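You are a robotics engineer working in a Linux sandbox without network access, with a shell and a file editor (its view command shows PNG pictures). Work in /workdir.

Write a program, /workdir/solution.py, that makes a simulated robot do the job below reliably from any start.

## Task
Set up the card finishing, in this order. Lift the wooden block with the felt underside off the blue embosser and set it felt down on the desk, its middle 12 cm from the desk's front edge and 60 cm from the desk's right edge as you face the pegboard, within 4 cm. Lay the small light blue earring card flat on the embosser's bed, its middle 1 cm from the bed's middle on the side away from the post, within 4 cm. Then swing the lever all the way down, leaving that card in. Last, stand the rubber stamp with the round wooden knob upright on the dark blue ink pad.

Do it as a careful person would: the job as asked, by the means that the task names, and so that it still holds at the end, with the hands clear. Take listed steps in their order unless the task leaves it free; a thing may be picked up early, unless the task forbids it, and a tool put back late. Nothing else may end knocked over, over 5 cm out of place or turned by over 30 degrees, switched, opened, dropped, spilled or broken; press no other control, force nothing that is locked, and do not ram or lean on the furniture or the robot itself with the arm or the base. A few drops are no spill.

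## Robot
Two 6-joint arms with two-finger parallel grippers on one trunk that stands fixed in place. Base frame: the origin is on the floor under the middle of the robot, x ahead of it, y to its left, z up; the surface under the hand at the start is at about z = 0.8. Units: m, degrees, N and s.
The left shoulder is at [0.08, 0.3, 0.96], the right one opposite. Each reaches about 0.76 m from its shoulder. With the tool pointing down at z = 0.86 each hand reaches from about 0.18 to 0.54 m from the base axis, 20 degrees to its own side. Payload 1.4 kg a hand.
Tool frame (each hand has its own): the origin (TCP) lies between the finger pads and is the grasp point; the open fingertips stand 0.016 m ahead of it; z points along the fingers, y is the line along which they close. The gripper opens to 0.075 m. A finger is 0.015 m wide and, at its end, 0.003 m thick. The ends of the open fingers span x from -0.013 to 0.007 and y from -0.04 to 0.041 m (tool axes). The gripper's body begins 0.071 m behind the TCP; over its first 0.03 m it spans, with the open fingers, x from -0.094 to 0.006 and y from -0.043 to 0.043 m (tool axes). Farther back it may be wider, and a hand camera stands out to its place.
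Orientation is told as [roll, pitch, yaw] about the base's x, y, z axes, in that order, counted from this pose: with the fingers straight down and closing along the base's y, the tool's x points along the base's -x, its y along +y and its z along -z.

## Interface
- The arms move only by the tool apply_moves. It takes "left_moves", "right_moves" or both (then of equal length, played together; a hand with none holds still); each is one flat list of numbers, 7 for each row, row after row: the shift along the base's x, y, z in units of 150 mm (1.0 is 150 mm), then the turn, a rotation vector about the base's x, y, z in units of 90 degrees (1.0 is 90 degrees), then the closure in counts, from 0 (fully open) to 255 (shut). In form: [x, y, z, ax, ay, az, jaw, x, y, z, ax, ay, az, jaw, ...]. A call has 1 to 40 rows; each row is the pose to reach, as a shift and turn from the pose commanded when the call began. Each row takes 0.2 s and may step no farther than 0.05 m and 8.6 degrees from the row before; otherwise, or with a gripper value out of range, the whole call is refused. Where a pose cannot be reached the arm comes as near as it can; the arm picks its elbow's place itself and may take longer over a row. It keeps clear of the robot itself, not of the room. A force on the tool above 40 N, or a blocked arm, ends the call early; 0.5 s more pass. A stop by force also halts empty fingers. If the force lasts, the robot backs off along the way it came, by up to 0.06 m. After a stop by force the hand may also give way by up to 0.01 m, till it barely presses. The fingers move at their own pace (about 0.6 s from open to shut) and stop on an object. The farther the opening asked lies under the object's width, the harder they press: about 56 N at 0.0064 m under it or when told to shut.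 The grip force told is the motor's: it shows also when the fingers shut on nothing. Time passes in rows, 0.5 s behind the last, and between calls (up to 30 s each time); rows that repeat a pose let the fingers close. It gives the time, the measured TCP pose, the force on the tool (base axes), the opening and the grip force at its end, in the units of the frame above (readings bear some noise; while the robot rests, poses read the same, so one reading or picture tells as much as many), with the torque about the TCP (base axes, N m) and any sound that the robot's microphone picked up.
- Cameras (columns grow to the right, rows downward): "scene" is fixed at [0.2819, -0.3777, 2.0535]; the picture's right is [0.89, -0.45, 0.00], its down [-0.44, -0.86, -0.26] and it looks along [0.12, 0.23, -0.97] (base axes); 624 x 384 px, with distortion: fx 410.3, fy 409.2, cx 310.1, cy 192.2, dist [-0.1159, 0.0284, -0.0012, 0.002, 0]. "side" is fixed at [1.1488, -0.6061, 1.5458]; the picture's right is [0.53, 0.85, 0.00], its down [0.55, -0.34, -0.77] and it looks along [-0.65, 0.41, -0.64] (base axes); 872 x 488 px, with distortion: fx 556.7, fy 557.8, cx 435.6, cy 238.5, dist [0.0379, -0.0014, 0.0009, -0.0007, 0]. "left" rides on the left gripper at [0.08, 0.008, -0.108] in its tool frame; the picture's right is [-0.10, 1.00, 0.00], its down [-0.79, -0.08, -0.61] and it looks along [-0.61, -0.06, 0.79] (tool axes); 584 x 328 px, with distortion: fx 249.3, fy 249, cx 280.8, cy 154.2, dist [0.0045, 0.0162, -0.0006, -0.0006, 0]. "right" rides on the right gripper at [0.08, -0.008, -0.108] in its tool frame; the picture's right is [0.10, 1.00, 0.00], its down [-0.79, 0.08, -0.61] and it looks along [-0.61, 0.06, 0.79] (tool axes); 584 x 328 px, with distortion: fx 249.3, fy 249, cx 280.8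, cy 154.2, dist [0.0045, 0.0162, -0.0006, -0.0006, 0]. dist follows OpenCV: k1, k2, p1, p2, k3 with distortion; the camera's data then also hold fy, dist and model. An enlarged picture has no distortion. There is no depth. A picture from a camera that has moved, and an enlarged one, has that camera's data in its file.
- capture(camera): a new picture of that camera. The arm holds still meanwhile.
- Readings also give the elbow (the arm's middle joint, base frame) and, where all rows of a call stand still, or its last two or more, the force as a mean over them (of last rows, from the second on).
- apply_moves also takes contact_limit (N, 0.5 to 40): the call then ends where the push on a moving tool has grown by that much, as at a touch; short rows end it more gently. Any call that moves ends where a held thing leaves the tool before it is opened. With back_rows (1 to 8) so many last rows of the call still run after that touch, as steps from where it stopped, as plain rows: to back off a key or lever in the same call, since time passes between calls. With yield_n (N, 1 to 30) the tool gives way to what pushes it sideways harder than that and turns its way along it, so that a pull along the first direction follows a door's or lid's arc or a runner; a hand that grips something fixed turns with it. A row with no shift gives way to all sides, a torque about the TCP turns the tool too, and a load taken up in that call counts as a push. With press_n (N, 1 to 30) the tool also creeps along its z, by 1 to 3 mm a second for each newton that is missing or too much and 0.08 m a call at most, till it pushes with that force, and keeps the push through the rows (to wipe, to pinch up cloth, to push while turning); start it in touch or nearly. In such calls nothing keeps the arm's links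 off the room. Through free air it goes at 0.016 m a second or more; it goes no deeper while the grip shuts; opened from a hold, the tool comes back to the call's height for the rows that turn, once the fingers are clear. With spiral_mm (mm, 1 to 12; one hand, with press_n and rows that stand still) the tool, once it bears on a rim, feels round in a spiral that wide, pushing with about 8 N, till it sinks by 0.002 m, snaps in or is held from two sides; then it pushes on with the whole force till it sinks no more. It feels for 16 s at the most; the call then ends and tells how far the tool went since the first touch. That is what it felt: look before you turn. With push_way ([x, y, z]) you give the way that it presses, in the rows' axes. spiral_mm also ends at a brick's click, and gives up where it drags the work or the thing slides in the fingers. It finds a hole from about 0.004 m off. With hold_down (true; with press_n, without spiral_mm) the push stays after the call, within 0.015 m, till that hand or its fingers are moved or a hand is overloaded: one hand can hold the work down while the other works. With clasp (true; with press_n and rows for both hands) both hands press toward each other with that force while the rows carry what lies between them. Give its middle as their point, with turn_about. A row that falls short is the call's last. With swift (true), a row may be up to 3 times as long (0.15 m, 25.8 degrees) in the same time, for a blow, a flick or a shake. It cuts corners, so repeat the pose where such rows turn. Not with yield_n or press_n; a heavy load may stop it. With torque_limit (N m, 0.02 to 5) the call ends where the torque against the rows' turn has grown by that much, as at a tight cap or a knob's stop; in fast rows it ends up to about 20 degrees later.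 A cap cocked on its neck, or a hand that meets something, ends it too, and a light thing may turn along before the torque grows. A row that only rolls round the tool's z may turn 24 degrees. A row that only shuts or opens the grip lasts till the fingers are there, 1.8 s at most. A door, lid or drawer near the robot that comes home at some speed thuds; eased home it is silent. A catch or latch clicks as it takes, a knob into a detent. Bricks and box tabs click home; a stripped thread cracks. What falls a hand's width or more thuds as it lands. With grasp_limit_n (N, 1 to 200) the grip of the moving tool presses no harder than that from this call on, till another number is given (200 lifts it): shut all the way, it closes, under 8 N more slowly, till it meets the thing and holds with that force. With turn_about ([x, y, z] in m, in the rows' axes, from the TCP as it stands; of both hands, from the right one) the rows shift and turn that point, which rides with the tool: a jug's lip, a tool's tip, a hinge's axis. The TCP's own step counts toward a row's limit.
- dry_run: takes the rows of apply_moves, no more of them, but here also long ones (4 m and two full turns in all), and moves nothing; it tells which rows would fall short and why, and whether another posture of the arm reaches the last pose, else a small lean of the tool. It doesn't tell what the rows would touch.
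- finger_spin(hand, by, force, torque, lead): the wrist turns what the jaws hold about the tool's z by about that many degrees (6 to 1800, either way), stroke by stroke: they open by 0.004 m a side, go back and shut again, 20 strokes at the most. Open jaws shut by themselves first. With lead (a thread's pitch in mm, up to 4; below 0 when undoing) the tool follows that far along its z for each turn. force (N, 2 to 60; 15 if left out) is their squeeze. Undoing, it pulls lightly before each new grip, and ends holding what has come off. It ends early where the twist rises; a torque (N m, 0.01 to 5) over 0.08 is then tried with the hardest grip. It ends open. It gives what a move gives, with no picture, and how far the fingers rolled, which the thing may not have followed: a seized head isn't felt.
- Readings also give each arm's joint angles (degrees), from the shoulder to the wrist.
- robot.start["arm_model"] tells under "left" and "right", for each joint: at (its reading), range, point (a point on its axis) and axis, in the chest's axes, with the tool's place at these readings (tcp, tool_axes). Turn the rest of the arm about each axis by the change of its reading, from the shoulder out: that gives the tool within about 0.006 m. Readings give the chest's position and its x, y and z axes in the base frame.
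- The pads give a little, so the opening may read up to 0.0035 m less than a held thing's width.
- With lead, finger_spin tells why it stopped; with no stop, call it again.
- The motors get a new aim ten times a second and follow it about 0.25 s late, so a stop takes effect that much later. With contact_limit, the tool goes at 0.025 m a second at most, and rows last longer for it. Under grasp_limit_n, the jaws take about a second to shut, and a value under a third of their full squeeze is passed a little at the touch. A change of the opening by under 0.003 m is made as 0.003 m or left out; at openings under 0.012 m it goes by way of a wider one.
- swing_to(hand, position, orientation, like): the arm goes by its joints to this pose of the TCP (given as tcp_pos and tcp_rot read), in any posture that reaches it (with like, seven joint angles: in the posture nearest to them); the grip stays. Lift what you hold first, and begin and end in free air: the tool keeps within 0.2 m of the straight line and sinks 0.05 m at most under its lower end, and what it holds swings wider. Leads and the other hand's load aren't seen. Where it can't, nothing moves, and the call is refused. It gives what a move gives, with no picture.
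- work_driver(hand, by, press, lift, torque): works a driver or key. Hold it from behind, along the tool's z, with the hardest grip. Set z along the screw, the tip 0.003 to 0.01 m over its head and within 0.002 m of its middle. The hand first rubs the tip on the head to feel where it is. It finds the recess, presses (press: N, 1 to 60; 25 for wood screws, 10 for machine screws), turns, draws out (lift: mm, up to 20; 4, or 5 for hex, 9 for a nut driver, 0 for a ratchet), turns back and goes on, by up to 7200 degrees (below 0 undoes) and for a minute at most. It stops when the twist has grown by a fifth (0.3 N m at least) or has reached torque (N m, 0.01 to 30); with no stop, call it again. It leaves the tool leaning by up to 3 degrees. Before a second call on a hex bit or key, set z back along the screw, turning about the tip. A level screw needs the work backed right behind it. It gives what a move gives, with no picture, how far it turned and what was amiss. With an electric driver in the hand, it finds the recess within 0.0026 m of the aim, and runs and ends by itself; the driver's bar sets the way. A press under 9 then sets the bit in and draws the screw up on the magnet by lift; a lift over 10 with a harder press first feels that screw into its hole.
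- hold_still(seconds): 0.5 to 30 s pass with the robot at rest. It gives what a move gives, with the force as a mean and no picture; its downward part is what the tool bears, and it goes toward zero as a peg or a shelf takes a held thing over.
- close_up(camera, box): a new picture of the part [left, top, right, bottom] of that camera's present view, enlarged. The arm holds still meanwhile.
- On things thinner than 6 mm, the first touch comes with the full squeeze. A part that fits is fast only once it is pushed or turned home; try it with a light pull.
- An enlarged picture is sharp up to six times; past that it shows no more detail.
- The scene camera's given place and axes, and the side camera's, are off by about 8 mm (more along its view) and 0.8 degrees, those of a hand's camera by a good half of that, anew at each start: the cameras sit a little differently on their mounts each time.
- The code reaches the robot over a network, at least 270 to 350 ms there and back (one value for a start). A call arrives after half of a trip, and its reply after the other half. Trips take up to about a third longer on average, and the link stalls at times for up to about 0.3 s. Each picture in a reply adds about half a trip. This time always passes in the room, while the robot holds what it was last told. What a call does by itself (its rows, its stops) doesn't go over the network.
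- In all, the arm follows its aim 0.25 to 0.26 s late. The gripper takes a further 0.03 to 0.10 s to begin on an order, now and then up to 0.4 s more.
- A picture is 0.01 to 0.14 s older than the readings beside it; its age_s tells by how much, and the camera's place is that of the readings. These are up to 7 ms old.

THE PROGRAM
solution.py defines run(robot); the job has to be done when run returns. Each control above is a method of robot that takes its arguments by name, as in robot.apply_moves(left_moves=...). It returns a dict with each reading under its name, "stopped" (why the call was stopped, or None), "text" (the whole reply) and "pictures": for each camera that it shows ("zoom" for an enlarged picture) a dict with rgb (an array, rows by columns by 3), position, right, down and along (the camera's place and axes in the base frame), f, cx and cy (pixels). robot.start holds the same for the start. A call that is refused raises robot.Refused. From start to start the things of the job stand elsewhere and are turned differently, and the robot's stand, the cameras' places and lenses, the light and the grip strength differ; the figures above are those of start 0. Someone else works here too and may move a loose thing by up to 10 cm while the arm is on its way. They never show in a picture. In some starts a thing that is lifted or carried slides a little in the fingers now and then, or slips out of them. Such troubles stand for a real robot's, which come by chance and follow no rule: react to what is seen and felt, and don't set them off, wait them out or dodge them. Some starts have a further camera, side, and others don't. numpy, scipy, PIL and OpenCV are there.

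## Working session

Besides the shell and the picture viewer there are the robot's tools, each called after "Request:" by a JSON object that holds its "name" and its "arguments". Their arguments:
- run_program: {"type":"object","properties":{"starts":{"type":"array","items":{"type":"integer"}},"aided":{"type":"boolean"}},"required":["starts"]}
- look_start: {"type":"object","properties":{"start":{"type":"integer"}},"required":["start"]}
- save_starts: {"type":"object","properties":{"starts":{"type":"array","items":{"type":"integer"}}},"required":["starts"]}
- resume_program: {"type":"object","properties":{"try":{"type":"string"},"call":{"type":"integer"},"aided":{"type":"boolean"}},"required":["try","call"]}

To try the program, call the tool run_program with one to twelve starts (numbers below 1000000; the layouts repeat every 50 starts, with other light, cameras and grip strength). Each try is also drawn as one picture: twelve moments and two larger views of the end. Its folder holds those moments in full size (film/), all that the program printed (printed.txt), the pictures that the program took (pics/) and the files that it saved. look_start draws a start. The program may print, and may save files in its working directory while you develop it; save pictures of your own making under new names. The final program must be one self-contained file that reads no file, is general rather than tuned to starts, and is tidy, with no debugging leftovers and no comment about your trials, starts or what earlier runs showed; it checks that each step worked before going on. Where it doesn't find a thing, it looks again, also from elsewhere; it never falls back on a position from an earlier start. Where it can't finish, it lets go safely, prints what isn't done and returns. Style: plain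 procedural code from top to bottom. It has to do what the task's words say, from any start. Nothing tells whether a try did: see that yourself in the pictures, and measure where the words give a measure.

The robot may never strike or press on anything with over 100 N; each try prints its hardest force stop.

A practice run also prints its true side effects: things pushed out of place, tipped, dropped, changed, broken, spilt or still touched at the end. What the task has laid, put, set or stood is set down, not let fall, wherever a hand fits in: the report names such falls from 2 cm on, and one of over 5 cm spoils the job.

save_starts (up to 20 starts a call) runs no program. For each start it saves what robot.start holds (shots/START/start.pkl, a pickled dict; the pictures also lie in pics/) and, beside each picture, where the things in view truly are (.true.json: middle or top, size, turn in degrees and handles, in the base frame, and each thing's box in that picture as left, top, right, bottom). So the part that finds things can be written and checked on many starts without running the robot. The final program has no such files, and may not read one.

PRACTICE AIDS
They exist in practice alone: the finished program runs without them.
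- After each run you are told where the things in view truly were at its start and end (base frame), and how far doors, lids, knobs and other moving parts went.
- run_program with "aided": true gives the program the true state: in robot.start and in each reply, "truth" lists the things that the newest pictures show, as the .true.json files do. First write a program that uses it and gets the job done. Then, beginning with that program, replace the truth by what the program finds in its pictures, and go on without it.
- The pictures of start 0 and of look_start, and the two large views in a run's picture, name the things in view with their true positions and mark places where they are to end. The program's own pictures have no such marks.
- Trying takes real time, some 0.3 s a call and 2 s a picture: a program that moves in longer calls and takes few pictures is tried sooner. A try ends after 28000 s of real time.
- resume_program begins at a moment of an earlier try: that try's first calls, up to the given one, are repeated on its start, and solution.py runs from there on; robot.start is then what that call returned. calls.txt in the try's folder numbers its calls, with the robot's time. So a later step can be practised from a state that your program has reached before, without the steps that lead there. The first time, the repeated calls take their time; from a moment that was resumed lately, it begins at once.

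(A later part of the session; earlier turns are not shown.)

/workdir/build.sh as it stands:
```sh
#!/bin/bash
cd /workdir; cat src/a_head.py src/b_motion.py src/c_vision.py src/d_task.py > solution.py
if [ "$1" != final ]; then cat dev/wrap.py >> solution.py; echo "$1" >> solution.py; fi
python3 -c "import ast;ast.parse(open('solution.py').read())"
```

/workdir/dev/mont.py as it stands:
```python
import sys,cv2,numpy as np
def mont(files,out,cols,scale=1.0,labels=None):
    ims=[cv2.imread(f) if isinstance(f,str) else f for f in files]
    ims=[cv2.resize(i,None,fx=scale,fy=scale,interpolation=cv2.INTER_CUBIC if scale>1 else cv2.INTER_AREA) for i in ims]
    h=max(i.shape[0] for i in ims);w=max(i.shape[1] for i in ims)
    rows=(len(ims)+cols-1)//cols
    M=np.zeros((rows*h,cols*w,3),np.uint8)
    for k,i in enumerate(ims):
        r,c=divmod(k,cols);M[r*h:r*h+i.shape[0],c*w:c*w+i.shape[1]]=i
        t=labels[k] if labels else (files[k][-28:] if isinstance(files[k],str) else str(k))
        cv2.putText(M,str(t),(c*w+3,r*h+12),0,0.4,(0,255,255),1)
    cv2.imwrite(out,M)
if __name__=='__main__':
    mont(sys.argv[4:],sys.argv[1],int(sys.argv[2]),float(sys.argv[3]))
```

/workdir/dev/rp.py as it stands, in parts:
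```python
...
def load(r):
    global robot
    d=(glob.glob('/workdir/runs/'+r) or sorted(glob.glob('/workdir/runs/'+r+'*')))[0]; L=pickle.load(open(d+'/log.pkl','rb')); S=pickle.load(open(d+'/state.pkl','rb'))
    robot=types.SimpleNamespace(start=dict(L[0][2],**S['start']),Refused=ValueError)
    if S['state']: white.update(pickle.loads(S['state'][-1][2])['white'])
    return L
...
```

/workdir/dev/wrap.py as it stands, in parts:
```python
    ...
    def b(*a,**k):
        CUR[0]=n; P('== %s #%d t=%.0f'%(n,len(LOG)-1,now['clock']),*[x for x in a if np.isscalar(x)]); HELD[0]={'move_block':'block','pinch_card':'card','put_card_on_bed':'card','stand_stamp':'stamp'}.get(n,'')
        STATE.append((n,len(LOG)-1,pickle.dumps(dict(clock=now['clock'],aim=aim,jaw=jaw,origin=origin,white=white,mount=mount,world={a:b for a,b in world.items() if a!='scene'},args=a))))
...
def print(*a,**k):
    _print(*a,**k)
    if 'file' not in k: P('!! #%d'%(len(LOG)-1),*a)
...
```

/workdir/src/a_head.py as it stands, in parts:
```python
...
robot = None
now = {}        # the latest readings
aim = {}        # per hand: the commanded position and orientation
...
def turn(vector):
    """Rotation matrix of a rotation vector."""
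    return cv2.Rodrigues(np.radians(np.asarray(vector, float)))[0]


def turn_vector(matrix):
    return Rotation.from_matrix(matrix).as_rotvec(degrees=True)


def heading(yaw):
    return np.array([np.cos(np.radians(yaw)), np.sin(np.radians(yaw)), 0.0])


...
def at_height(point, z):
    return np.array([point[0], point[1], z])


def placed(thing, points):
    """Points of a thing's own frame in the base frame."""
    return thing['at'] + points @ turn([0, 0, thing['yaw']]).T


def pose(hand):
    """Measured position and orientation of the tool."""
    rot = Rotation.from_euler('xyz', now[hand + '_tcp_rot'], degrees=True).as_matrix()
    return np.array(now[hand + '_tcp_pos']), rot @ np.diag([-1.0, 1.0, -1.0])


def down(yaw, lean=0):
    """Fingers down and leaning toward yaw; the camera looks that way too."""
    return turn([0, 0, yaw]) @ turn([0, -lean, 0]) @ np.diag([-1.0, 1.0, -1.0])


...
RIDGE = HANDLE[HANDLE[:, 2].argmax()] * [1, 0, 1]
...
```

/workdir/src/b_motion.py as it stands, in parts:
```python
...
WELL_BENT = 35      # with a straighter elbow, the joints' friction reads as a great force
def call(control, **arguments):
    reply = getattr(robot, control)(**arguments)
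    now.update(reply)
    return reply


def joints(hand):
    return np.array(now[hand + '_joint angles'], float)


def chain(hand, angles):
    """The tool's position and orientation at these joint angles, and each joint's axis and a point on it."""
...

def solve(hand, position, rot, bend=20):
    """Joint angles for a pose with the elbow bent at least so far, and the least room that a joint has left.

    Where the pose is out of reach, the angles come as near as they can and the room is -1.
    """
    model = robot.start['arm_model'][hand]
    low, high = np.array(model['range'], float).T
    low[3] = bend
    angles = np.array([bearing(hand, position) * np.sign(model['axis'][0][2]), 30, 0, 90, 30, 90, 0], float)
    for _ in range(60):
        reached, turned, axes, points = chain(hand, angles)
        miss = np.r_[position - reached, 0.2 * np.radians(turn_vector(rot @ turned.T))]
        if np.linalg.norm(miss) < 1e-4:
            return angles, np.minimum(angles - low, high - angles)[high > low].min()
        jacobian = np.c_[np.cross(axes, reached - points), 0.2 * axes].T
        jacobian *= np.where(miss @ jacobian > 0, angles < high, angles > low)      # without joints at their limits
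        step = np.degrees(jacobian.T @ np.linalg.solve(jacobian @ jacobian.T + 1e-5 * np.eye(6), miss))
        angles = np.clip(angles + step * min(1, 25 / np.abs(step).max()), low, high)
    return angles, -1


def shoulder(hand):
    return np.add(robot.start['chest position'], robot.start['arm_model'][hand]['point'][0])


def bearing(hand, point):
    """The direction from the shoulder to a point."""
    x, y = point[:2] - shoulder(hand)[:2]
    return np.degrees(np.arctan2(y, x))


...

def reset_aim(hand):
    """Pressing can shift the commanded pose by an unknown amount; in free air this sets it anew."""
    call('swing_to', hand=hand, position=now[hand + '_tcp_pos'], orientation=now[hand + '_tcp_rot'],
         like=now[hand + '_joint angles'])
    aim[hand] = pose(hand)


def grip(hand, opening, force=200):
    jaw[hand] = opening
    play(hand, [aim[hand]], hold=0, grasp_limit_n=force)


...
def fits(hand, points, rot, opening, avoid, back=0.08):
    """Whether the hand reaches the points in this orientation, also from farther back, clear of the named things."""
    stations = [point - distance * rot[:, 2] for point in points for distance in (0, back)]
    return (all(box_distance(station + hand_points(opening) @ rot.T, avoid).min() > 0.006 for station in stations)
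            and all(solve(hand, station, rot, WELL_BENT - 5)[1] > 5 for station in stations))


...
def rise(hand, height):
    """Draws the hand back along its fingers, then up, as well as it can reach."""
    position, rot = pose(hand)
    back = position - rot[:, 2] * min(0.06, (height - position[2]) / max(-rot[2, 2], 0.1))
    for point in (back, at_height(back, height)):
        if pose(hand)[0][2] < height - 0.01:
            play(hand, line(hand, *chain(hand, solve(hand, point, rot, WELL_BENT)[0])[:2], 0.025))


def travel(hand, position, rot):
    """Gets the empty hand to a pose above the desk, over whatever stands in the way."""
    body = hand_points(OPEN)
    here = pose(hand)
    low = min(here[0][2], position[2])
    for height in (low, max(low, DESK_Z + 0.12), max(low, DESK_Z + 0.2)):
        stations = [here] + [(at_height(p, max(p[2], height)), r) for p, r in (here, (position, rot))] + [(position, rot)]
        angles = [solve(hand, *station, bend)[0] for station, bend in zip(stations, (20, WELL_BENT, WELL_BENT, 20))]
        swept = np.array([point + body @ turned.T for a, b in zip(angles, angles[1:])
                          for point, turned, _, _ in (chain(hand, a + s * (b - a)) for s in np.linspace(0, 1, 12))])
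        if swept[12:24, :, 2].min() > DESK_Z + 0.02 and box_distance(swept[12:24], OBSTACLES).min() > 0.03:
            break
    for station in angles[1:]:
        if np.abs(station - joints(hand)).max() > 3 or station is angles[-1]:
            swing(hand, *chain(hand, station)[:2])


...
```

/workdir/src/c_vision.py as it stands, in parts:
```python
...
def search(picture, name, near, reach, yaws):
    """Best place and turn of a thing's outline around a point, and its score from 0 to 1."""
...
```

```bash
cd /workdir; cat > dev/blk.py <<'E'
import sys; exec(open('/workdir/dev/rp.py').read())
import re,os
for d in sorted(glob.glob('/workdir/runs/03[345]_*')):
    L=load(os.path.basename(d))
    txt=open(d+'/log.txt').read()
    pushes=[int(m) for m in re.findall(r'push .*#(\d+) true',txt)]
    stops=[int(m) for m in re.findall(r'#(\d+) STOPPED.*blocked',txt)]
    # track commanded pose
    cmd={}
    for i,(n,k,o) in enumerate(L):
        prev=dict(now); now.update(o)
        if n=='start' or n=='swing_to' :
            for h in ('left','right') if n=='start' else (k['hand'],): cmd[h]=pose(h)
        if n=='apply_moves':
            h='left' if 'left_moves' in k else 'right'
            rows=np.array(k[h+'_moves']).reshape(-1,7); P0,R0=cmd[h]
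            ps=[(P0+r[:3]*.15,turn(r[3:6]*90)@R0) for r in rows]
            if 11<=len(rows)<=14 and (i in pushes or i in stops) and prev[h+'_contact_force'][2]>15:
                cur=dict(now); now.update(prev); p,R=pose(h); q=joints(h); now.update(cur)
                e=[np.linalg.norm(a-p)*1e3 for a,b in ps]; r=[np.linalg.norm(turn_vector(b@R.T)) for a,b in ps]
                j=int(np.argmax(e)); dq=solve(h,*ps[j])[0]-q
                print(os.path.basename(d),i,h,'STOP '+o['stopped'][11:17] if o['stopped'] else 'ok','err0 %.0f max %.0f rot %.1f'%(e[0],e[j],r[j]),'dq',dq.round(1),'F',prev[h+'_contact_force'])
            cmd[h]=ps[-1]
            if o['stopped']: cmd[h]=pose(h)
E
python3 dev/blk.py 2>&1 | cut -c1-170
```

```text
033_start1 187 right STOP row 7  err0 107 max 138 rot 20.5 dq [-0.3 11.2  0.   6.9  1.1  7.  -0.1] F [-4.4, -2.7, 23.6]
033_start1 212 left ok err0 101 max 122 rot 17.0 dq [ 0.1 10.5  0.   6.2 -1.4  7.4  0.4] F [-5.2, 3.0, 24.3]
033_start11 152 left ok err0 90 max 109 rot 16.4 dq [-0.   9.2  0.   6.  -0.8  8.1  0.3] F [-2.8, 1.7, 22.8]
033_start16 146 right ok err0 80 max 97 rot 15.2 dq [-0.4  8.8  0.   5.6 -1.   7.5  0.4] F [-3.5, -1.4, 22.9]
033_start3 186 right ok err0 97 max 119 rot 16.6 dq [-0.5 10.2  0.   5.8 -0.9  7.1  0. ] F [-3.5, -2.5, 22.6]
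033_start4 162 right ok err0 93 max 112 rot 16.7 dq [ 0.2 10.2  0.   5.4 -1.   8.   0.3] F [-2.5, -2.0, 25.5]
033_start7 190 right STOP row 8  err0 96 max 124 rot 17.4 dq [-0.1 11.   0.   5.9 -1.4  7.9  0.4] F [-2.8, -2.3, 23.4]
033_start7 210 right ok err0 99 max 120 rot 16.7 dq [-0.2 10.6  0.   5.7 -1.5  7.8  0.5] F [-2.9, -1.7, 25.0]
033_start9 248 right ok err0 87 max 106 rot 14.0 dq [ 0.  10.   0.   5.5 -3.5  7.6  1. ] F [-3.8, -2.3, 25.4]
034_start1 59 right ok err0 104 max 125 rot 18.0 dq [ 0.  10.7  0.   5.8 -0.9  8.9  0.6] F [-1.2, -1.5, 24.1]
034_start1 99 right ok err0 103 max 124 rot 17.5 dq [-0.3 10.2  0.   6.6 -1.6  8.7  0.6] F [-3.6, -2.8, 23.4]
034_start1 121 right ok err0 98 max 119 rot 17.6 dq [-0.4 10.4  0.   5.4 -0.5  8.8  0.3] F [-0.7, 1.0, 25.3]
034_start1 160 right ok err0 102 max 123 rot 17.6 dq [-0.2 10.3  0.   6.2 -1.3  8.7  0.4] F [-2.5, -1.4, 23.4]
034_start11 59 left ok err0 88 max 108 rot 16.5 dq [-0.2  9.1  0.   5.9 -0.6  8.2  0.2] F [-1.5, 0.6, 22.4]
034_start11 82 left ok err0 88 max 107 rot 16.3 dq [ 0.1  9.2  0.   5.7 -0.7  8.1  0.6] F [-1.2, 0.6, 22.1]
034_start11 103 left ok err0 83 max 103 rot 16.6 dq [-0.1  8.7  0.   5.1  0.8  8.   0.1] F [2.0, -0.1, 20.1]
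034_start11 121 left ok err0 84 max 103 rot 15.3 dq [-0.4  9.3  0.   5.2 -0.9  6.9  0.5] F [-2.5, -1.0, 23.3]
034_start11 139 left ok err0 85 max 105 rot 15.6 dq [-0.4  9.3  0.   5.2 -0.6  7.1  0.3] F [-1.9, 0.0, 22.4]
034_start11 158 left ok err0 83 max 103 rot 14.9 dq [-0.2  9.1  0.   5.4 -1.8  8.   0.7] F [-0.5, -1.2, 22.3]
034_start25 59 right ok err0 105 max 127 rot 21.4 dq [-0.7 10.4  0.   4.6  5.7  5.5  1.4] F [-15.4, -7.8, 17.8]
034_start25 100 right ok err0 113 max 137 rot 22.4 dq [-0.6 10.6  0.   6.   5.4  4.7  0.5] F [-12.3, -6.6, 19.0]
035_start0 160 right STOP row 7  err0 114 max 139 rot 20.0 dq [-0.1 11.1  0.   7.3  1.1  3.9 -0.6] F [-0.4, -1.3, 25.6]
035_start0 270 right ok err0 97 max 117 rot 16.3 dq [ 0.3 10.5  0.   5.8 -1.3  6.2  0.4] F [-3.1, -3.5, 24.2]
035_start25 266 right ok err0 81 max 99 rot 15.2 dq [-0.3  8.9  0.   5.3 -1.4  8.1  0.3] F [-0.8, -0.2, 25.3]
035_start26 149 right STOP row 9  err0 102 max 124 rot 17.0 dq [-0.3 10.2  0.   6.8 -1.2  6.3  0.4] F [-2.0, -2.0, 24.0]
035_start26 175 right STOP row 6  err0 100 max 122 rot 16.8 dq [-0.4  9.7  0.   7.2 -1.5  6.8  0.4] F [-5.0, -2.8, 24.4]
035_start26 199 right STOP row 6  err0 99 max 121 rot 16.9 dq [-0.3 10.   0.   6.3 -0.9  6.8  0.4] F [-3.6, -2.6, 26.9]
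035_start26 247 right STOP row 7  err0 102 max 124 rot 17.2 dq [-0.3  9.7  0.   7.3 -1.2  7.1  0.2] F [-5.4, -2.3, 24.6]
035_start26 273 right STOP row 6  err0 102 max 124 rot 17.0 dq [-0.3  9.2  0.   8.1 -2.   7.3  0.5] F [-5.3, -3.4, 25.0]
035_start26 299 right STOP row 6  err0 101 max 123 rot 16.9 dq [-0.3  9.5  0.   7.5 -1.5  7.1  0.5] F [-4.0, -2.2, 26.4]
035_start29 162 right STOP row 7  err0 113 max 137 rot 20.0 dq [-0.5 11.3  0.   6.2  1.7  5.4 -0.5] F [-3.2, 0.4, 24.6]
035_start29 186 right STOP row 8  err0 97 max 118 rot 17.0 dq [-0.  10.2  0.   5.6 -0.7  8.1  1. ] F [0.1, -0.7, 27.1]
035_start29 212 right STOP row 7  err0 96 max 117 rot 16.3 dq [-0.2  9.2  0.   7.1 -1.9  7.7  0.6] F [-2.6, -1.2, 26.8]
035_start29 238 right STOP row 6  err0 94 max 115 rot 16.2 dq [-0.1  9.3  0.   6.8 -1.8  7.5  0.6] F [-4.1, -3.6, 25.2]
035_start29 264 right STOP row 6  err0 95 max 116 rot 16.3 dq [-0.2  9.5  0.   6.5 -1.7  7.8  0.3] F [0.1, -0.1, 27.1]
035_start29 290 right STOP row 7  err0 95 max 115 rot 15.9 dq [-0.2  9.   0.   7.3 -2.2  7.7  0.5] F [-2.9, -2.7, 25.0]
035_start29 316 right STOP row 7  err0 94 max 115 rot 16.2 dq [-0.1  9.6  0.   6.4 -1.6  7.5  0.5] F [-2.8, -2.5, 25.7]
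035_start32 172 right STOP row 9  err0 116 max 140 rot 21.9 dq [-0.7 11.   0.   6.8  3.6  4.2 -0.7] F [-1.8, -0.3, 24.3]
035_start32 198 right STOP row 7  err0 111 max 135 rot 20.9 dq [-0.8 10.   0.   7.8  2.5  4.5 -0.7] F [-5.6, -2.6, 24.4]
035_start32 224 right STOP row 6  err0 115 max 139 rot 21.5 dq [-0.7  9.8  0.   8.6  2.5  4.8 -0.8] F [-0.6, 1.7, 24.9]
035_start32 247 right STOP row 8  err0 113 max 138 rot 21.5 dq [-0.7  9.8  0.   8.3  2.7  4.6 -0.7] F [-6.1, -3.6, 23.3]
035_start32 271 right STOP row 6  err0 114 max 139 rot 21.6 dq [-0.7 10.5  0.   7.2  3.3  4.5 -0.7] F [-4.8, -2.9, 23.5]
035_start32 296 right STOP row 7  err0 107 max 131 rot 20.7 dq [-0.5  9.6  0.   7.6  3.1  3.8 -0.7] F [-4.6, -2.2, 23.2]
035_start32 320 right STOP row 7  err0 108 max 133 rot 21.1 dq [-0.6  8.9  0.   8.9  2.8  3.7 -0.7] F [-1.7, -1.2, 23.3]
035_start6 203 right ok err0 97 max 118 rot 17.2 dq [-0.4 10.4  0.   5.3 -0.3  7.6  0.1] F [-2.8, -1.9, 24.2]
035_start8 161 right STOP row 9  err0 103 max 124 rot 17.3 dq [-0.2 10.5  0.   6.3 -0.8  6.8  0.3] F [-4.6, -2.2, 25.2]
```

```bash
cd /workdir; sed -n '/== swing_lever/,$p' runs/035_start25/log.txt | cut -c1-125 | head -48; echo; sed -n '/== swing_lever #213/,$p' runs/035_start0/log.txt | cut -c1-125 | head -30
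```

```text
== swing_lever #185 t=375
 #187 travel right [112 -596 1000] err [0 -0 -2] q [-80   7   0  92  71  90   0]
 #188 scene sees block NONE
 #188 scene sees card NONE
 #189 grip 0.008 -> 0.0087 0.1 
 #191 travel right [553 -47 991] err [1 -2 1] q [ 19  50   0  37  75  78 109]
 #192 right sees embosser [570 -45 808] y-3 tilt 5 -3 a0.89 v0.78 err [5 5 8] yaw -3
 #194 move [558 -49 979] err [-0 0 -1] 0 * 
 #195 right sees embosser [568 -44 814] y-3 tilt 5 -3 a0.79 v0.75 err [3 6 14] yaw -3
 #196 move [557 -49 976] err [1 -0 -0] 0 * 
 #197 right sees embosser [569 -43 817] y-3 tilt 5 -3 a0.72 v0.71 err [4 7 17] yaw -3
 #198 move [557 -48 963] err [4 1 5] 1  
   push [567 -44 947] ang -0.3 slid -4.7 | #199 true -0.0 [616 -50] F [-6 -2  4] dq [1 5 2] g 8.4 0
   push [569 -44 952] ang -1.5 slid 1.3 | #200 true -0.0 [616 -50] F [-5 -1 -3] dq [-1  0  0] g 8.7 0
   push [511 -71 815] ang 76.7 slid -4.6 | #201 true -0.0 [601 -41] F [6 2 8] dq [ 1  5 -1] g 9.1 2
   REACHED False
 #207 travel right [553 -47 1008] err [-3 0 -8] q [ 20  48   0  38  74  79 110]
 #208 right sees embosser [561 -19 814] y-9 tilt 4 -2 a0.88 v0.86 err [5 6 14] yaw -5
 #212 move [552 -23 984] err [-2 0 -10] 1 * 
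 #213 right sees embosser [558 -19 815] y-9 tilt 5 -2 a0.75 v0.74 err [2 6 15] yaw -5
 #217 move [550 -23 978] err [-1 0 2] 0 * 
 #218 right sees embosser [559 -16 815] y-10 tilt 4 -2 a0.77 v0.73 err [3 9 15] yaw -6
 #219 move [551 -19 961] err [0 1 4] 1  
   push [557 -15 945] ang -0.2 slid -5.0 | #220 true -0.0 [606 -29] F [-6 -3  4] dq [1 6 2] g 8.4 0
   push [559 -14 949] ang -0.9 slid 1.2 | #221 true -0.0 [606 -29] F [12  4  4] dq [0 0 0] g 8.7 0
   push [532 -19 868] ang 42.1 slid -31.6 | #222 true 38.4 [604 -29] F [-4 -4 21] dq [ 4  9 -3] g 8.0 0
   REACHED False
 #228 travel right [544 -18 1006] err [-39 4 -52] q [ 25  49   0  45  75  80 105]
 #229 right sees embosser [498 -8 811] y-13 tilt 4 -3 a0.69 v0.75 err [2 12 11] yaw -4
 #233 move [489 -11 983] err [-5 9 3] 4 * 
 #234 right sees embosser [469 -4 819] y-9 tilt 5 -3 a0.71 v0.75 err [-1 8 19] yaw -4
 #238 move [461 -8 982] err [1 2 -5] 1 * 
 #239 right sees embosser [454 -5 817] y-8 tilt 5 -3 a0.71 v0.79 err [-2 8 17] yaw -4
 #240 move [446 -9 963] err [-5 9 -17] 6  
   push [417 7 899] ang 21.0 slid -1.8 | #241 true 25.8 [507 -17] F [ 0 -4 14] dq [0 2 6] g 8.4 0
   REACHED False
!! #244 swing_lever: the lever does not go all the way down
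== let_go #244 t=529
 #246 grip 0.075 -> 0.0749 0.0 
== swing_lever #247 t=532
 #250 travel right [112 -596 1000] err [0 -1 -2] q [-80   7   0  92  71  90   0]
 #251 scene sees block NONE
 #251 scene sees card NONE
 #252 grip 0.008 -> 0.0087 0.0 
 #254 travel right [431 -9 991] err [-1 -3 2] q [ 28  32   0  66  73  75 109]
 #255 right sees embosser [440 -6 805] y-5 tilt 5 -2 a0.88 v0.78 err [-2 6 5] yaw -4
 #257 move [432 -10 976] err [-0 1 -2] 0 * 
 #258 right sees embosser [441 8 809] y-5 tilt 1 -2 a0.74 v0.80 err [-1 20 9] yaw -4

== swing_lever #213 t=513
 #216 travel right [112 -595 1000] err [-16 -1 -15] q [-80   6   0  96  68  94  -2]
 #217 scene sees embosser [551 -44 800] y12 tilt 0 -0 a0.89 v1.00 err [-15 -44 -0] yaw 12
 #217 scene sees block NONE
 #217 scene sees card NONE
 #218 grip 0.008 -> 0.0076 0.0 
 #220 travel right [538 -52 991] err [-18 -3 -10] q [18 49  0 41 78 74 93]
 #221 right sees embosser [551 -39 799] y8 tilt -1 5 a0.76 v0.76 err [3 -3 -1] yaw -4
 #225 move [541 -45 970] err [-11 -4 -11] 3 * 
 #226 right sees embosser [554 -39 794] y8 tilt -1 5 a0.76 v0.68 err [6 -3 -6] yaw -4
 #230 move [544 -45 957] err [-13 -6 -6] 3 * 
 #231 right sees embosser [555 -40 792] y7 tilt -1 5 a0.66 v0.79 err [7 -4 -8] yaw -5
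 #231 right sees embosser [551 -38 800] y8 tilt 3 9 a0.65 v0.73 err [3 -2 0] yaw -4
 #231 right sees embosser [551 -38 801] y7 tilt 3 5 a0.66 v0.73 err [3 -2 1] yaw -5
 #231 right sees embosser [552 -39 800] y7 tilt 3 -0 a0.66 v0.73 err [4 -3 0] yaw -5
 #231 right sees embosser [552 -39 800] y8 tilt -2 10 a0.64 v0.74 err [4 -3 -0] yaw -4
 #231 right sees embosser [555 -39 792] y7 tilt -1 5 a0.66 v0.80 err [7 -3 -8] yaw -5
 #231 right sees embosser [552 -39 800] y7 tilt -2 -0 a0.65 v0.74 err [4 -3 -0] yaw -5
 #231 right sees embosser [555 -39 794] y7 tilt -6 10 a0.59 v0.78 err [7 -3 -6] yaw -5
 #231 right sees embosser [553 -42 797] y8 tilt -6 5 a0.66 v0.73 err [5 -6 -3] yaw -4
 #231 right sees embosser [552 -39 799] y7 tilt -7 -0 a0.65 v0.74 err [4 -3 -1] yaw -5
 #232 move [545 -46 938] err [-16 -2 7] 3  
   push [499 -59 883] ang 25.2 slid -7.0 | #233 true -0.0 [597 -26] F [-14  -4  -2] dq [-2 -2  1] g 7.6 0
   REACHED False
 #239 travel right [541 -46 983] err [1 -2 -8] q [ 19  51   0  38  75  75 102]
 #240 right sees embosser [553 -41 791] y7 tilt 0 4 a0.73 v0.77 err [5 -5 -9] yaw -5
 #241 move [545 -47 962] err [-0 -1 -1] 0 * 
 #242 right sees embosser [554 -42 791] y7 tilt 0 4 a0.69 v0.77 err [6 -6 -9] yaw -5
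 #243 move [547 -48 954] err [-0 -1 -0] 0 * 
 #244 right sees embosser [554 -42 791] y7 tilt 0 4 a0.77 v0.68 err [6 -6 -9] yaw -5
```

```bash
cd /workdir; cat > dev/raw.py <<'E'
import pickle,numpy as np,sys
L=pickle.load(open('runs/%s/log.pkl'%sys.argv[1],'rb')); h=sys.argv[4] if len(sys.argv)>4 else 'right'
def mm(v): return '['+' '.join('%.0f'%(x*1e3) for x in v)+']'
for i in range(int(sys.argv[2]),int(sys.argv[3])+1):
    c,k,o=L[i]
    if h+'_tcp_pos' not in o: print(i,c); continue
    rows=np.array(k.get(h+'_moves',[])).reshape(-1,7); T={t['name']:t for t in o.get('truth') or []}; t=T.get('embosser lever',{})
    print(i,c[:5],k.get('hand',''),len(rows),mm(rows[-1,:3]*.15) if len(rows) else '',mm(k['position']) if 'position' in k else '','->',mm(o[h+'_tcp_pos']),np.round(o[h+'_tcp_rot']),'q3 %.0f'%o[h+'_joint angles'][3],'F',np.round(o[h+'_contact_force']),t.get('now'),mm(t.get('pivot',[0,0])[:2]),(o.get('stopped') or '')[:20])
E
python3 dev/raw.py 035_start25 221 228; echo; python3 dev/raw.py 035_start0 209 217; echo;  python3 dev/raw.py 035_start29 161 169; echo; python3 dev/raw.py 035_start8 160 167; python3 -c "
import pickle
L=pickle.load(open('runs/035_start8/log.pkl','rb')); print(L[161][2]['text'][:900]); print(L[163][2]['text'][:400])"
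```

```text
221 apply  7 [25 15 49]  -> [555 -18 964] [ 14.  16. -85.] q3 37 F [12.  4.  4.] -0.0 [606 -29] 
222 apply  39 [-97 -28 -174]  -> [528 -17 883] [ 12. -10. -82.] q3 36 F [-4. -4. 21.] 38.4 [604 -29] 
223 swing right 0  [528 -17 883] -> [569 -21 936] [ 24.  -8. -87.] q3 34 F [-6. -7.  6.] -0.0 [604 -29] 
224 apply  8 [-32 2 58]  -> [524 -17 944] [ 19. -10. -85.] q3 40 F [9. 3. 2.] -0.0 [565 -27] 
225 apply  4 [-0 -0 1]  -> [524 -17 944] [ 19. -10. -85.] q3 40 F [9. 2. 2.] -0.0 [565 -27] 
226 apply  6 [-19 -2 0]  -> [497 -14 953] [ 14. -10. -82.] q3 41 F [-4. -4. -1.] -0.0 [547 -29] 
227 apply  8 [26 3 11]  -> [505 -14 954] [  9.  12. -78.] q3 45 F [6. 3. 3.] -0.0 [547 -29] 
228 apply  6 [0 0 0]  -> [504 -14 954] [  9.  12. -78.] q3 45 F [3. 1. 1.] -0.0 [547 -29] 

209 apply  7 [21 16 53]  -> [551 -8 945] [ 13.  17. -83.] q3 39 F [8. 2. 3.] -0.0 [617 0] 
210 apply  39 [-94 -35 -187]  -> [533 -6 932] [ 15.  -2. -81.] q3 31 F [ 0. -4. 16.] 8.4 [616 0] stopped in row 34 (r
211 swing left 0  [114 596 1000] -> [534 -6 933] [ 15.  -2. -81.] q3 31 F [ 1. -4. 15.] 8.2 [616 0] 
212 apply  0   -> [535 -6 933] [ 15.  -2. -81.] q3 31 F [ 1. -4. 13.] 8.2 [616 0] 
213 swing right 0  [535 -6 933] -> [550 -5 946] [ 19.  -1. -82.] q3 30 F [ 1. -1.  1.] -0.0 [617 0] 
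214 apply  8 [-64 -36 -70]  -> [528 -13 927] [ 13.  -2. -83.] q3 36 F [ 1. -1. 10.] 12.1 [617 0] 
215 apply  34 [-374 -555 124]  -> [96 -597 985] [ -4. -10. -78.] q3 96 F [ 1. -3.  2.] -0.0 [597 -26] 
216 apply  6 [0 0 0]  -> [96 -597 985] [ -4. -10. -78.] q3 96 F [ 1. -4.  1.] -0.0 [597 -26] 
217 capture

161 apply  39 [-88 -38 -181]  -> [493 -6 874] [  3.  -5. -78.] q3 34 F [-3.  0. 25.] 43.8 [616 0] 
162 apply  12 [0 0 0]  -> [535 -2 942] [ 16.  -0. -81.] q3 32 F [ 0. -5. 17.] 3.5 [616 0] stopped in row 7 (ri
163 swing left 0  [113 596 1000] -> [537 -2 943] [ 17.  -1. -81.] q3 32 F [-0. -5. 14.] 3.2 [616 0] 
164 apply  0   -> [537 -2 943] [ 17.  -1. -81.] q3 32 F [-0. -5. 14.] 3.1 [616 0] 
165 swing right 0  [537 -2 943] -> [545 -2 950] [ 19.  -0. -82.] q3 32 F [-10.  -6.  -3.] -0.0 [616 0] 
166 apply  8 [-61 -34 -76]  -> [532 -5 939] [ 15.   0. -83.] q3 34 F [ 2.  1. 13.] 6.2 [616 0] 
167 apply  34 [-372 -559 125]  -> [104 -595 991] [ -2. -10. -79.] q3 94 F [ 0. -3.  2.] -0.0 [603 -45] 
168 apply  6 [0 0 0]  -> [104 -595 991] [ -2. -10. -79.] q3 94 F [ 1. -3.  1.] -0.0 [603 -45] 
169 capture

160 apply  39 [-85 -34 -171]  -> [492 -59 875] [ -0.  -3. -83.] q3 50 F [-5. -2. 25.] 43.7 [616 -50] 
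161 apply  12 [0 0 0]  -> [531 -57 939] [ 12.   1. -85.] q3 48 F [ 0. -4. 16.] 5.4 [616 -50] stopped in row 9 (ri
162 swing left 0  [112 596 1000] -> [532 -57 939] [ 13.   0. -85.] q3 47 F [ 1. -4. 16.] 5.4 [616 -50] 
163 apply  0   -> [532 -56 939] [ 13.   0. -85.] q3 48 F [ 1. -4. 15.] 5.4 [616 -50] 
164 swing right 0  [532 -56 939] -> [543 -57 949] [ 16.   1. -86.] q3 47 F [-4. -2. -0.] -0.0 [616 -50] 
165 apply  6 [-9 -4 55]  -> [524 -62 986] [ 13.   0. -85.] q3 38 F [-2.  0. -2.] -0.0 [616 -50] 
166 apply  32 [-422 -535 -4]  -> [103 -596 988] [ -3. -10. -79.] q3 95 F [ 1. -3.  2.] -0.0 [616 -50] 
167 apply  6 [0 -0 0]  -> [103 -596 988] [ -3. -10. -79.] q3 95 F [ 1. -3.  1.] -0.0 [616 -50] 
clock: 369.8
left_tcp_pos: [0.112, 0.5963, 0.9997]
left_tcp_rot: [0.0, -9.9, 80.0]
left_contact_force: [0.0, -0.9, -0.5]
left_moment: [0.0, 0.01, -0.01]
left_finger_gap: 0.075
left_gripper_force: 0.1
left_joint angles: [-80.0, 6.8, 0.0, 92.0, 71.2, 90.0, 0.0]
left_elbow: [0.0689, 0.351, 1.2219]
right_tcp_pos: [0.5311, -0.0567, 0.9388]
right_tcp_rot: [12.3, 0.6, -85.0]
right_contact_force: [0.2, -4.0, 15.5]
right_moment: [-0.06, -0.12, 0.05]
right_finger_gap: 0.0083
right_gripper_force: 4.1
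right_joint angles: [23.9, 48.0, 0.0, 47.5, 72.7, 93.4, 108.5]
right_elbow: [0.258, -0.212, 1.137]
right joints allow a turn about the tool's z of: [0.0, -30.0]
chest position: [-0.0001, 0.0, 0.9599]
chest axes: [[1.0, 0.0, 0.0003], [0.0, 1.0, 0.0], [-0.0003, 0.0, 1.0]]
stops so far: 1
stopped in row 9 (right hand): the arm was blocked (hand on something outside); the commanded pose is now the measured
clock: 371.8
left_tcp_pos: [0.112, 0.5963, 0.9997]
left_tcp_rot: [0.0, -9.9, 80.0]
left_contact_force: [-0.6, -0.3, 0.0]
left_mean force: [0.07, -0.69, 0.03]
left_moment: [0.0, 0.0, 0.0]
left_finger_gap: 0.075
left_gripper_force: 0.1
left_joint angles: [-80.0, 6.8, 0.0, 92.0, 71.2, 90.0, 0.0]
left_elbow: [0.0689, 0.351, 1.2219]
right_tcp_pos: [0.5316, -0.0565, 0.9388]
right_tcp_rot: [12.6, 0.4, -8
```

```bash
cd /workdir; cat > dev/seat.py <<'E'
import sys; exec(open('/workdir/dev/rp.py').read())
import re,os
print(RIDGE)
for d in sorted(glob.glob('/workdir/runs/'+sys.argv[1])):
    txt=open(d+'/log.txt').read().split('\n'); emb=None; rows=[]
    for j,l in enumerate(txt):
        m=re.search(r'(left|right) sees embosser \[(.*?)\] y(\S+) tilt (\S+) (\S+) a(\S+) v',l)
        if m: emb=dict(at=np.array(m[2].split(),float)/1e3,yaw=float(m[3])); h=m[1]; tl=m[4],m[5]
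        if l.startswith('   push') and ' move ' in txt[j-1]:
            m=re.search(r'push \[(.*?)\] ang (\S+) slid (\S+) .*F (\[.*?\]).* g (\S+) (\S+)',l); tip=np.array(m[1].split(),float)/1e3
            o=(tip-placed(emb,RIDGE))@turn([0,0,emb['yaw']])
            nx=[x for x in txt[j+1:j+3]]; r=re.search(r'push \[(.*?)\] ang (\S+) slid (\S+) .*true (\S+)',nx[1])
            print(os.path.basename(d)[:12].ljust(12),h[0],'gap',m[5],'off',mm(o),'ang',m[2],'slid',m[3],'F',m[4],'gf',m[6],'tilt',*tl,'=>',r.groups()[1:] if r else nx[1][:25].strip()+'|'+nx[0][:20])
E
python3 dev/seat.py '03[45]*'
```

```text
[-0.011 -0.     0.136]
034_start1   r gap 10.0 off [-0 -2 -8] ang 1.7 slid -2.8 F [-1  0  6] gf 2 tilt -0 -6 => ('41.6', '2.2', '41.8')
034_start1   r gap 9.0 off [-4 -2 -4] ang 1.6 slid 2.1 F [0 2 9] gf 0 tilt 0 -5 => ('69.1', '8.9', '-0.0')
034_start1   r gap 10.3 off [-0 -3 -9] ang 2.6 slid -2.2 F [-9 -3  4] gf 2 tilt -0 -6 => ('42.6', '3.1', '42.3')
034_start1   r gap 5.7 off [-4 -5 -2] ang 3.0 slid -1.9 F [-9 -5  2] gf 0 tilt 0 -6 => ('43.8', '2.7', '43.5')
034_start1   r gap 5.5 off [-22 -15 -36] ang 15.9 slid -14.5 F [-6 -2  1] gf 0 tilt -0 -5 => == TEST 0.006 0.005|   REACHED False
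034_start1   r gap 5.7 off [1 -2 -6] ang 3.5 slid -0.6 F [ 8  3 10] gf 3 tilt -0 -6 => ('42.9', '2.5', '41.5')
034_start11  l gap 10.1 off [1 4 -5] ang 0.3 slid -1.0 F [ 6 -2  9] gf 3 tilt -2 -3 => ('45.6', '-0.1', '45.0')
034_start11  l gap 9.6 off [0 2 -3] ang 0.7 slid -1.0 F [2 0 8] gf 3 tilt -1 -3 => ('45.5', '-0.8', '45.0')
034_start11  l gap 10.1 off [7 3 1] ang 0.9 slid -0.7 F [0 0 7] gf 0 tilt -2 -3 => ('48.2', '-4.7', '45.0')
034_start11  l gap 6.0 off [-3 2 1] ang 2.2 slid 1.0 F [-4  1  6] gf 0 tilt -2 -3 => ('46.3', '1.9', '45.0')
034_start11  l gap 6.0 off [-5 4 2] ang 1.0 slid -0.1 F [0 0 7] gf 0 tilt -2 -3 => ('45.7', '0.9', '45.0')
034_start11  l gap 6.2 off [0 6 -2] ang 3.1 slid -1.6 F [-5  2  4] gf 2 tilt -2 -3 => ('46.8', '5.9', '45.0')
034_start25  r gap 9.9 off [-1 -3 -7] ang 1.9 slid -3.4 F [5 0 9] gf 2 tilt 5 -3 => ('46.7', '-15.0', '45.0')
034_start25  r gap 9.1 off [43 12 -39] ang -5.9 slid -29.7 F [-1  0  3] gf 0 tilt 5 -3 => == TEST 0.01 0.006|   REACHED False
034_start25  r gap 10.6 off [-5 -4 -2] ang 3.4 slid -4.3 F [-11  -4   3] gf 1 tilt 5 -3 => ('45.7', '-8.4', '45.0')
034_start25  r gap 6.5 off [-3 -0 -3] ang 2.1 slid -3.0 F [0 1 7] gf 2 tilt 5 -3 => ('73.7', '17.7', '-0.0')
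034_start25  r gap 5.7 off [-40 -19 -54] ang 27.9 slid -13.1 F [4 1 1] gf 0 tilt 0 -7 => #138 STOPPED stopped in r|   REACHED False
035_start0   r gap 7.6 off [-1 -2 6] ang 1.1 slid 0.2 F [3 1 9] gf 0 tilt -0 4 => ('43.4', '0.1', '43.9')
035_start0   r gap 8.3 off [-11 -2 2] ang 1.7 slid 0.2 F [ 4  0 11] gf 2 tilt -0 4 => #185 STOPPED stopped in r|   push [554 -3 930]
035_start0   r gap 8.3 off [-9 -3 1] ang 0.9 slid 0.7 F [ 8  2 12] gf 2 tilt 0 4 => #210 STOPPED stopped in r|   push [554 -3 930]
035_start0   r gap 7.6 off [-44 -13 -52] ang 25.2 slid -7.0 F [-14  -4  -2] gf 0 tilt -7 -0 => #239 travel right [541 -|   REACHED False
035_start0   r gap 7.3 off [11 -1 -2] ang -0.1 slid -4.8 F [-8 -2  3] gf 0 tilt 0 4 => ('66.5', '10.7', '-0.0')
035_start0   r gap 7.9 off [-3 -2 0] ang 1.9 slid -0.2 F [2 1 6] gf 2 tilt -0 4 => ('41.7', '0.4', '43.9')
035_start25  r gap 8.4 off [9 -1 -6] ang -0.3 slid -4.7 F [-6 -2  4] gf 0 tilt 5 -3 => ('76.7', '-4.6', '-0.0')
035_start25  r gap 8.4 off [9 1 -6] ang -0.2 slid -5.0 F [-6 -3  4] gf 0 tilt 4 -2 => ('42.1', '-31.6', '38.4')
035_start25  r gap 8.4 off [-27 7 -54] ang 21.0 slid -1.8 F [ 0 -4 14] gf 0 tilt 5 -3 => !! #244 swing_lever: the|   REACHED False
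035_start25  r gap 8.4 off [-6 -3 -4] ang 4.0 slid -2.0 F [-2  0  6] gf 1 tilt 3 -1 => ('44.9', '2.2', '43.5')
035_start26  r gap 8.4 off [-3 -2 -2] ang 2.3 slid -1.6 F [3 0 8] gf 2 tilt 2 -1 => ('42.9', '-1.0', '43.5')
035_start26  r gap 8.3 off [-4 -1 -3] ang 0.8 slid -0.3 F [1 0 7] gf 2 tilt 2 -1 => ('44.2', '-0.6', '43.6')
035_start26  r gap 8.3 off [-4 -2 -2] ang 0.8 slid -0.2 F [ 3  1 10] gf 3 tilt 2 -1 => ('44.7', '-0.6', '43.6')
035_start26  r gap 8.3 off [-6 0 0] ang 1.0 slid 0.4 F [-4 -2  6] gf 2 tilt 2 -0 => #224 STOPPED stopped in r|   push [548 -51 942
035_start26  r gap 8.3 off [-4 0 0] ang 0.9 slid -0.2 F [-8 -2  4] gf 2 tilt 2 -1 => ('43.7', '-1.4', '43.6')
035_start26  r gap 8.3 off [-6 -1 0] ang 0.9 slid -0.2 F [-2 -1  8] gf 2 tilt -3 -5 => ('43.8', '-0.8', '43.6')
035_start26  r gap 8.3 off [-6 -2 -1] ang 0.9 slid -0.1 F [-4 -1  7] gf 2 tilt 2 -1 => ('44.1', '-0.4', '43.6')
035_start29  r gap 8.4 off [-3 -2 -4] ang 4.4 slid -2.1 F [4 1 9] gf 1 tilt 2 0 => ('43.6', '1.9', '43.8')
035_start29  r gap 8.4 off [-3 -0 -8] ang 1.2 slid -0.5 F [-3 -1  7] gf 2 tilt 2 0 => ('44.0', '2.3', '43.8')
035_start29  r gap 8.4 off [-3 6 -6] ang 1.2 slid 0.1 F [2 0 9] gf 2 tilt -2 -5 => ('44.7', '1.5', '43.8')
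035_start29  r gap 8.4 off [-4 8 -7] ang 1.0 slid -0.3 F [3 1 9] gf 2 tilt -2 -4 => ('45.6', '2.5', '43.8')
035_start29  r gap 8.4 off [-4 -0 -6] ang 0.9 slid -0.2 F [2 1 9] gf 2 tilt 1 0 => ('44.6', '2.2', '43.8')
035_start29  r gap 8.4 off [-5 -1 -7] ang 1.2 slid -0.4 F [ 3  1 10] gf 2 tilt 2 0 => ('45.1', '2.4', '43.8')
035_start29  r gap 8.4 off [-4 -2 -9] ang 1.0 slid -1.4 F [-5 -2  7] gf 2 tilt 1 0 => ('45.4', '3.2', '43.8')
035_start32  r gap 8.7 off [-2 -5 -3] ang 4.4 slid -3.6 F [ 0 -1  6] gf 1 tilt 4 -1 => ('43.7', '-2.2', '41.9')
035_start32  r gap 7.8 off [-2 -7 -5] ang 3.4 slid -3.2 F [0 0 8] gf 2 tilt 4 -0 => ('46.0', '-0.7', '43.9')
035_start32  r gap 7.8 off [-4 1 -2] ang 2.4 slid -2.1 F [4 0 9] gf 1 tilt 4 -1 => ('44.9', '-1.9', '43.9')
035_start32  r gap 7.8 off [-3 -0 -5] ang 2.0 slid -1.8 F [2 0 9] gf 2 tilt 4 -0 => ('46.2', '0.3', '43.9')
035_start32  r gap 7.8 off [-3 4 0] ang 2.3 slid -1.5 F [-2  0  7] gf 2 tilt 4 -1 => ('44.9', '-2.8', '43.9')
035_start32  r gap 7.4 off [2 -2 5] ang 1.0 slid -1.4 F [-1 -2  9] gf 0 tilt 3 -1 => ('47.3', '-5.4', '43.7')
035_start32  r gap 7.4 off [1 5 5] ang 1.4 slid -0.4 F [ 7  2 12] gf 0 tilt 4 -1 => ('47.7', '-4.3', '43.8')
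035_start6   r gap 8.3 off [-2 -1 -2] ang 3.6 slid -1.8 F [2 0 8] gf 3 tilt 3 -2 => ('44.2', '-0.5', '43.6')
035_start8   r gap 8.0 off [-2 -4 -1] ang 3.6 slid -1.2 F [ 0 -1  7] gf 2 tilt -0 -2 => ('42.3', '0.0', '43.7')
035_start8   r gap 7.6 off [-5 1 -2] ang 1.0 slid 0.1 F [ 6  0 10] gf 2 tilt -1 -1 => #186 STOPPED stopped in r|   push [547 -47 937
035_start8   r gap 7.8 off [-4 1 -5] ang 1.4 slid 0.2 F [-10  -3   5] gf 2 tilt 1 -2 => #210 STOPPED stopped in r|   push [547 -48 936
035_start8   r gap 7.8 off [-4 0 -4] ang 1.1 slid 0.3 F [-7 -2  5] gf 2 tilt 1 -2 => #234 STOPPED stopped in r|   push [547 -48 937
035_start8   r gap 7.8 off [-5 2 -2] ang 1.2 slid 0.6 F [-1 -1  8] gf 2 tilt -1 -2 => #258 STOPPED stopped in r|   push [546 -47 937
035_start8   r gap 7.8 off [-4 3 -4] ang 3.8 slid -0.6 F [ 0 -1  8] gf 2 tilt 1 -2 => #281 STOPPED stopped in r|   push [547 -45 936
035_start8   r gap 7.8 off [-4 1 -3] ang 1.0 slid 0.2 F [ 6  1 11] gf 2 tilt -0 -2 => #302 STOPPED stopped in r|   push [547 -48 936
```

```bash
cd /workdir; cat dev/res.sh; python3 - <<'E'
p='src/b_motion.py'; s=open(p).read()
old=s[s.index("def solve(hand"):s.index("def shoulder(hand)")]
new='''def solve(hand, position, rot):
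    """Joint angles for a pose, and the least room that a joint has left.

    Where the pose is out of reach, the angles come as near as they can and the room is -1.
    """
    model = robot.start['arm_model'][hand]
    low, high = np.array(model['range'], float).T
    low[3] = 20
    angles = np.array([bearing(hand, position) * np.sign(model['axis'][0][2]), 30, 0, 90, 30, 90, 0], float)
    for _ in range(60):
        reached, turned, axes, points = chain(hand, angles)
        miss = np.r_[position - reached, 0.2 * np.radians(turn_vector(rot @ turned.T))]
        if np.linalg.norm(miss) < 1e-4:
            return angles, np.minimum(angles - low, high - angles)[high > low].min()
        jacobian = np.c_[np.cross(axes, reached - points), 0.2 * axes].T
        jacobian *= np.where(miss @ jacobian > 0, angles < high, angles > low)      # without joints at their limits
        damping = (1e-5 + 0.2 * miss @ miss) * np.eye(6)
        step = np.degrees(jacobian.T @ np.linalg.solve(jacobian @ jacobian.T + damping, miss))
        angles = np.clip(angles + step * 25 / max(25, np.abs(step).max()), low, high)
    return angles, -1


def drawn_in(hand, position, rot):
    """Joint angles for a pose in free air, which is drawn toward the shoulder till the elbow is well bent."""
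    for distance in np.arange(0, 0.15, 0.005):
        angles = solve(hand, position - distance * heading(bearing(hand, position)), rot)[0]
        if angles[3] > WELL_BENT:
            break
    return angles


'''
s=s.replace(old,new)
s=s.replace("all(solve(hand, station, rot, WELL_BENT - 5)[1] > 5 for station in stations))","all(room > 5 and angles[3] > WELL_BENT for angles, room in (solve(hand, at, rot) for at in stations)))")
s=s.replace("*chain(hand, solve(hand, point, rot, WELL_BENT)[0])[:2]","*chain(hand, drawn_in(hand, point, rot))[:2]")
s=s.replace('''        stations = [here] + [(at_height(p, max(p[2], height)), r) for p, r in (here, (position, rot))] + [(position, rot)]
        angles = [solve(hand, *station, bend)[0] for station, bend in zip(stations, (20, WELL_BENT, WELL_BENT, 20))]
''','''        raised = [drawn_in(hand, at_height(p, max(p[2], height)), r) for p, r in (here, (position, rot))]
        angles = [joints(hand), *raised, solve(hand, position, rot)[0]]
''')
old=s[s.index("def reset_aim"):s.index("def grip(hand")]
new='''def reset_aim(hand):
    """Pressing and stops shift the commanded pose by an unknown amount; this makes it the measured pose."""
    measured = pose(hand)
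    call('swing_to', hand=hand, position=now[hand + '_tcp_pos'], orientation=now[hand + '_tcp_rot'],
         like=now[hand + '_joint angles'])
    aim[hand] = measured


'''
s=s.replace(old,new)
open(p,'w').write(s)
E
cat > dev/ik.py <<'E'
import sys; exec(open('/workdir/dev/rp.py').read())
import os
bad=0;n=0;t=time.time()
for d in sorted(glob.glob('/workdir/runs/035_*'))[:4]:
    L=load(os.path.basename(d))
    for c,k,o in L:
        now.update(o)
        if c!='apply_moves': continue
        h='left' if 'left_moves' in k else 'right'; q=joints(h); p,R=chain(h,q)[:2]; a,room=solve(h,p,R); n+=1
        if np.abs(a-q).max()>1: bad+=1; print(d[-8:],q,a,room)
print(n,bad,time.time()-t)
for r in (.6,.65,.7,.9): 
    a,room=solve('right',np.array([r,-.1,1.]),down(0,10)); print(a,room,chain('right',a)[0],drawn_in('right',np.array([r,-.1,1.]),down(0,10)))
E
python3 dev/ik.py | tail -12
```

```text
#!/bin/bash
# res.sh RUN STEP 'code' : builds a program that resumes RUN_start* at the first start of STEP; prints the call numbers
cd /workdir; ./build.sh "$(cat dev/x.py 2>/dev/null)
RESUME=('$1','$2','''$3''')"
for d in runs/$1*; do echo "$(basename $d) $(grep -m1 "== $2 " $d/log.txt) offset $(( $(wc -l < $d/calls.txt) - $(python3 -c "import pickle;print(len(pickle.load(open('$d/log.pkl','rb')))-1)") ))"; done
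975 0 1.5762007236480713
[19.755 57.608  0.    20.    77.071 93.247 19.553] -1 [ 0.562 -0.114  0.977] [19.677 45.921  0.    35.014 88.    93.32  19.373]
[18.238 59.424  0.    20.    69.153 93.032 18.068] -1 [ 0.597 -0.118  0.971] [18.139 50.674  0.    27.452 88.    93.03  17.844]
[16.92  59.77   0.    20.    63.532 92.82  16.806] -1 [ 0.622 -0.124  0.977] [16.839 55.856  0.    20.    85.061 92.795 16.634]
[13.197 68.865  0.    20.    31.079 92.566 12.989] -1 [ 0.738 -0.138  0.963] [13.09  62.062  0.    20.    54.846 92.261 12.985]
```

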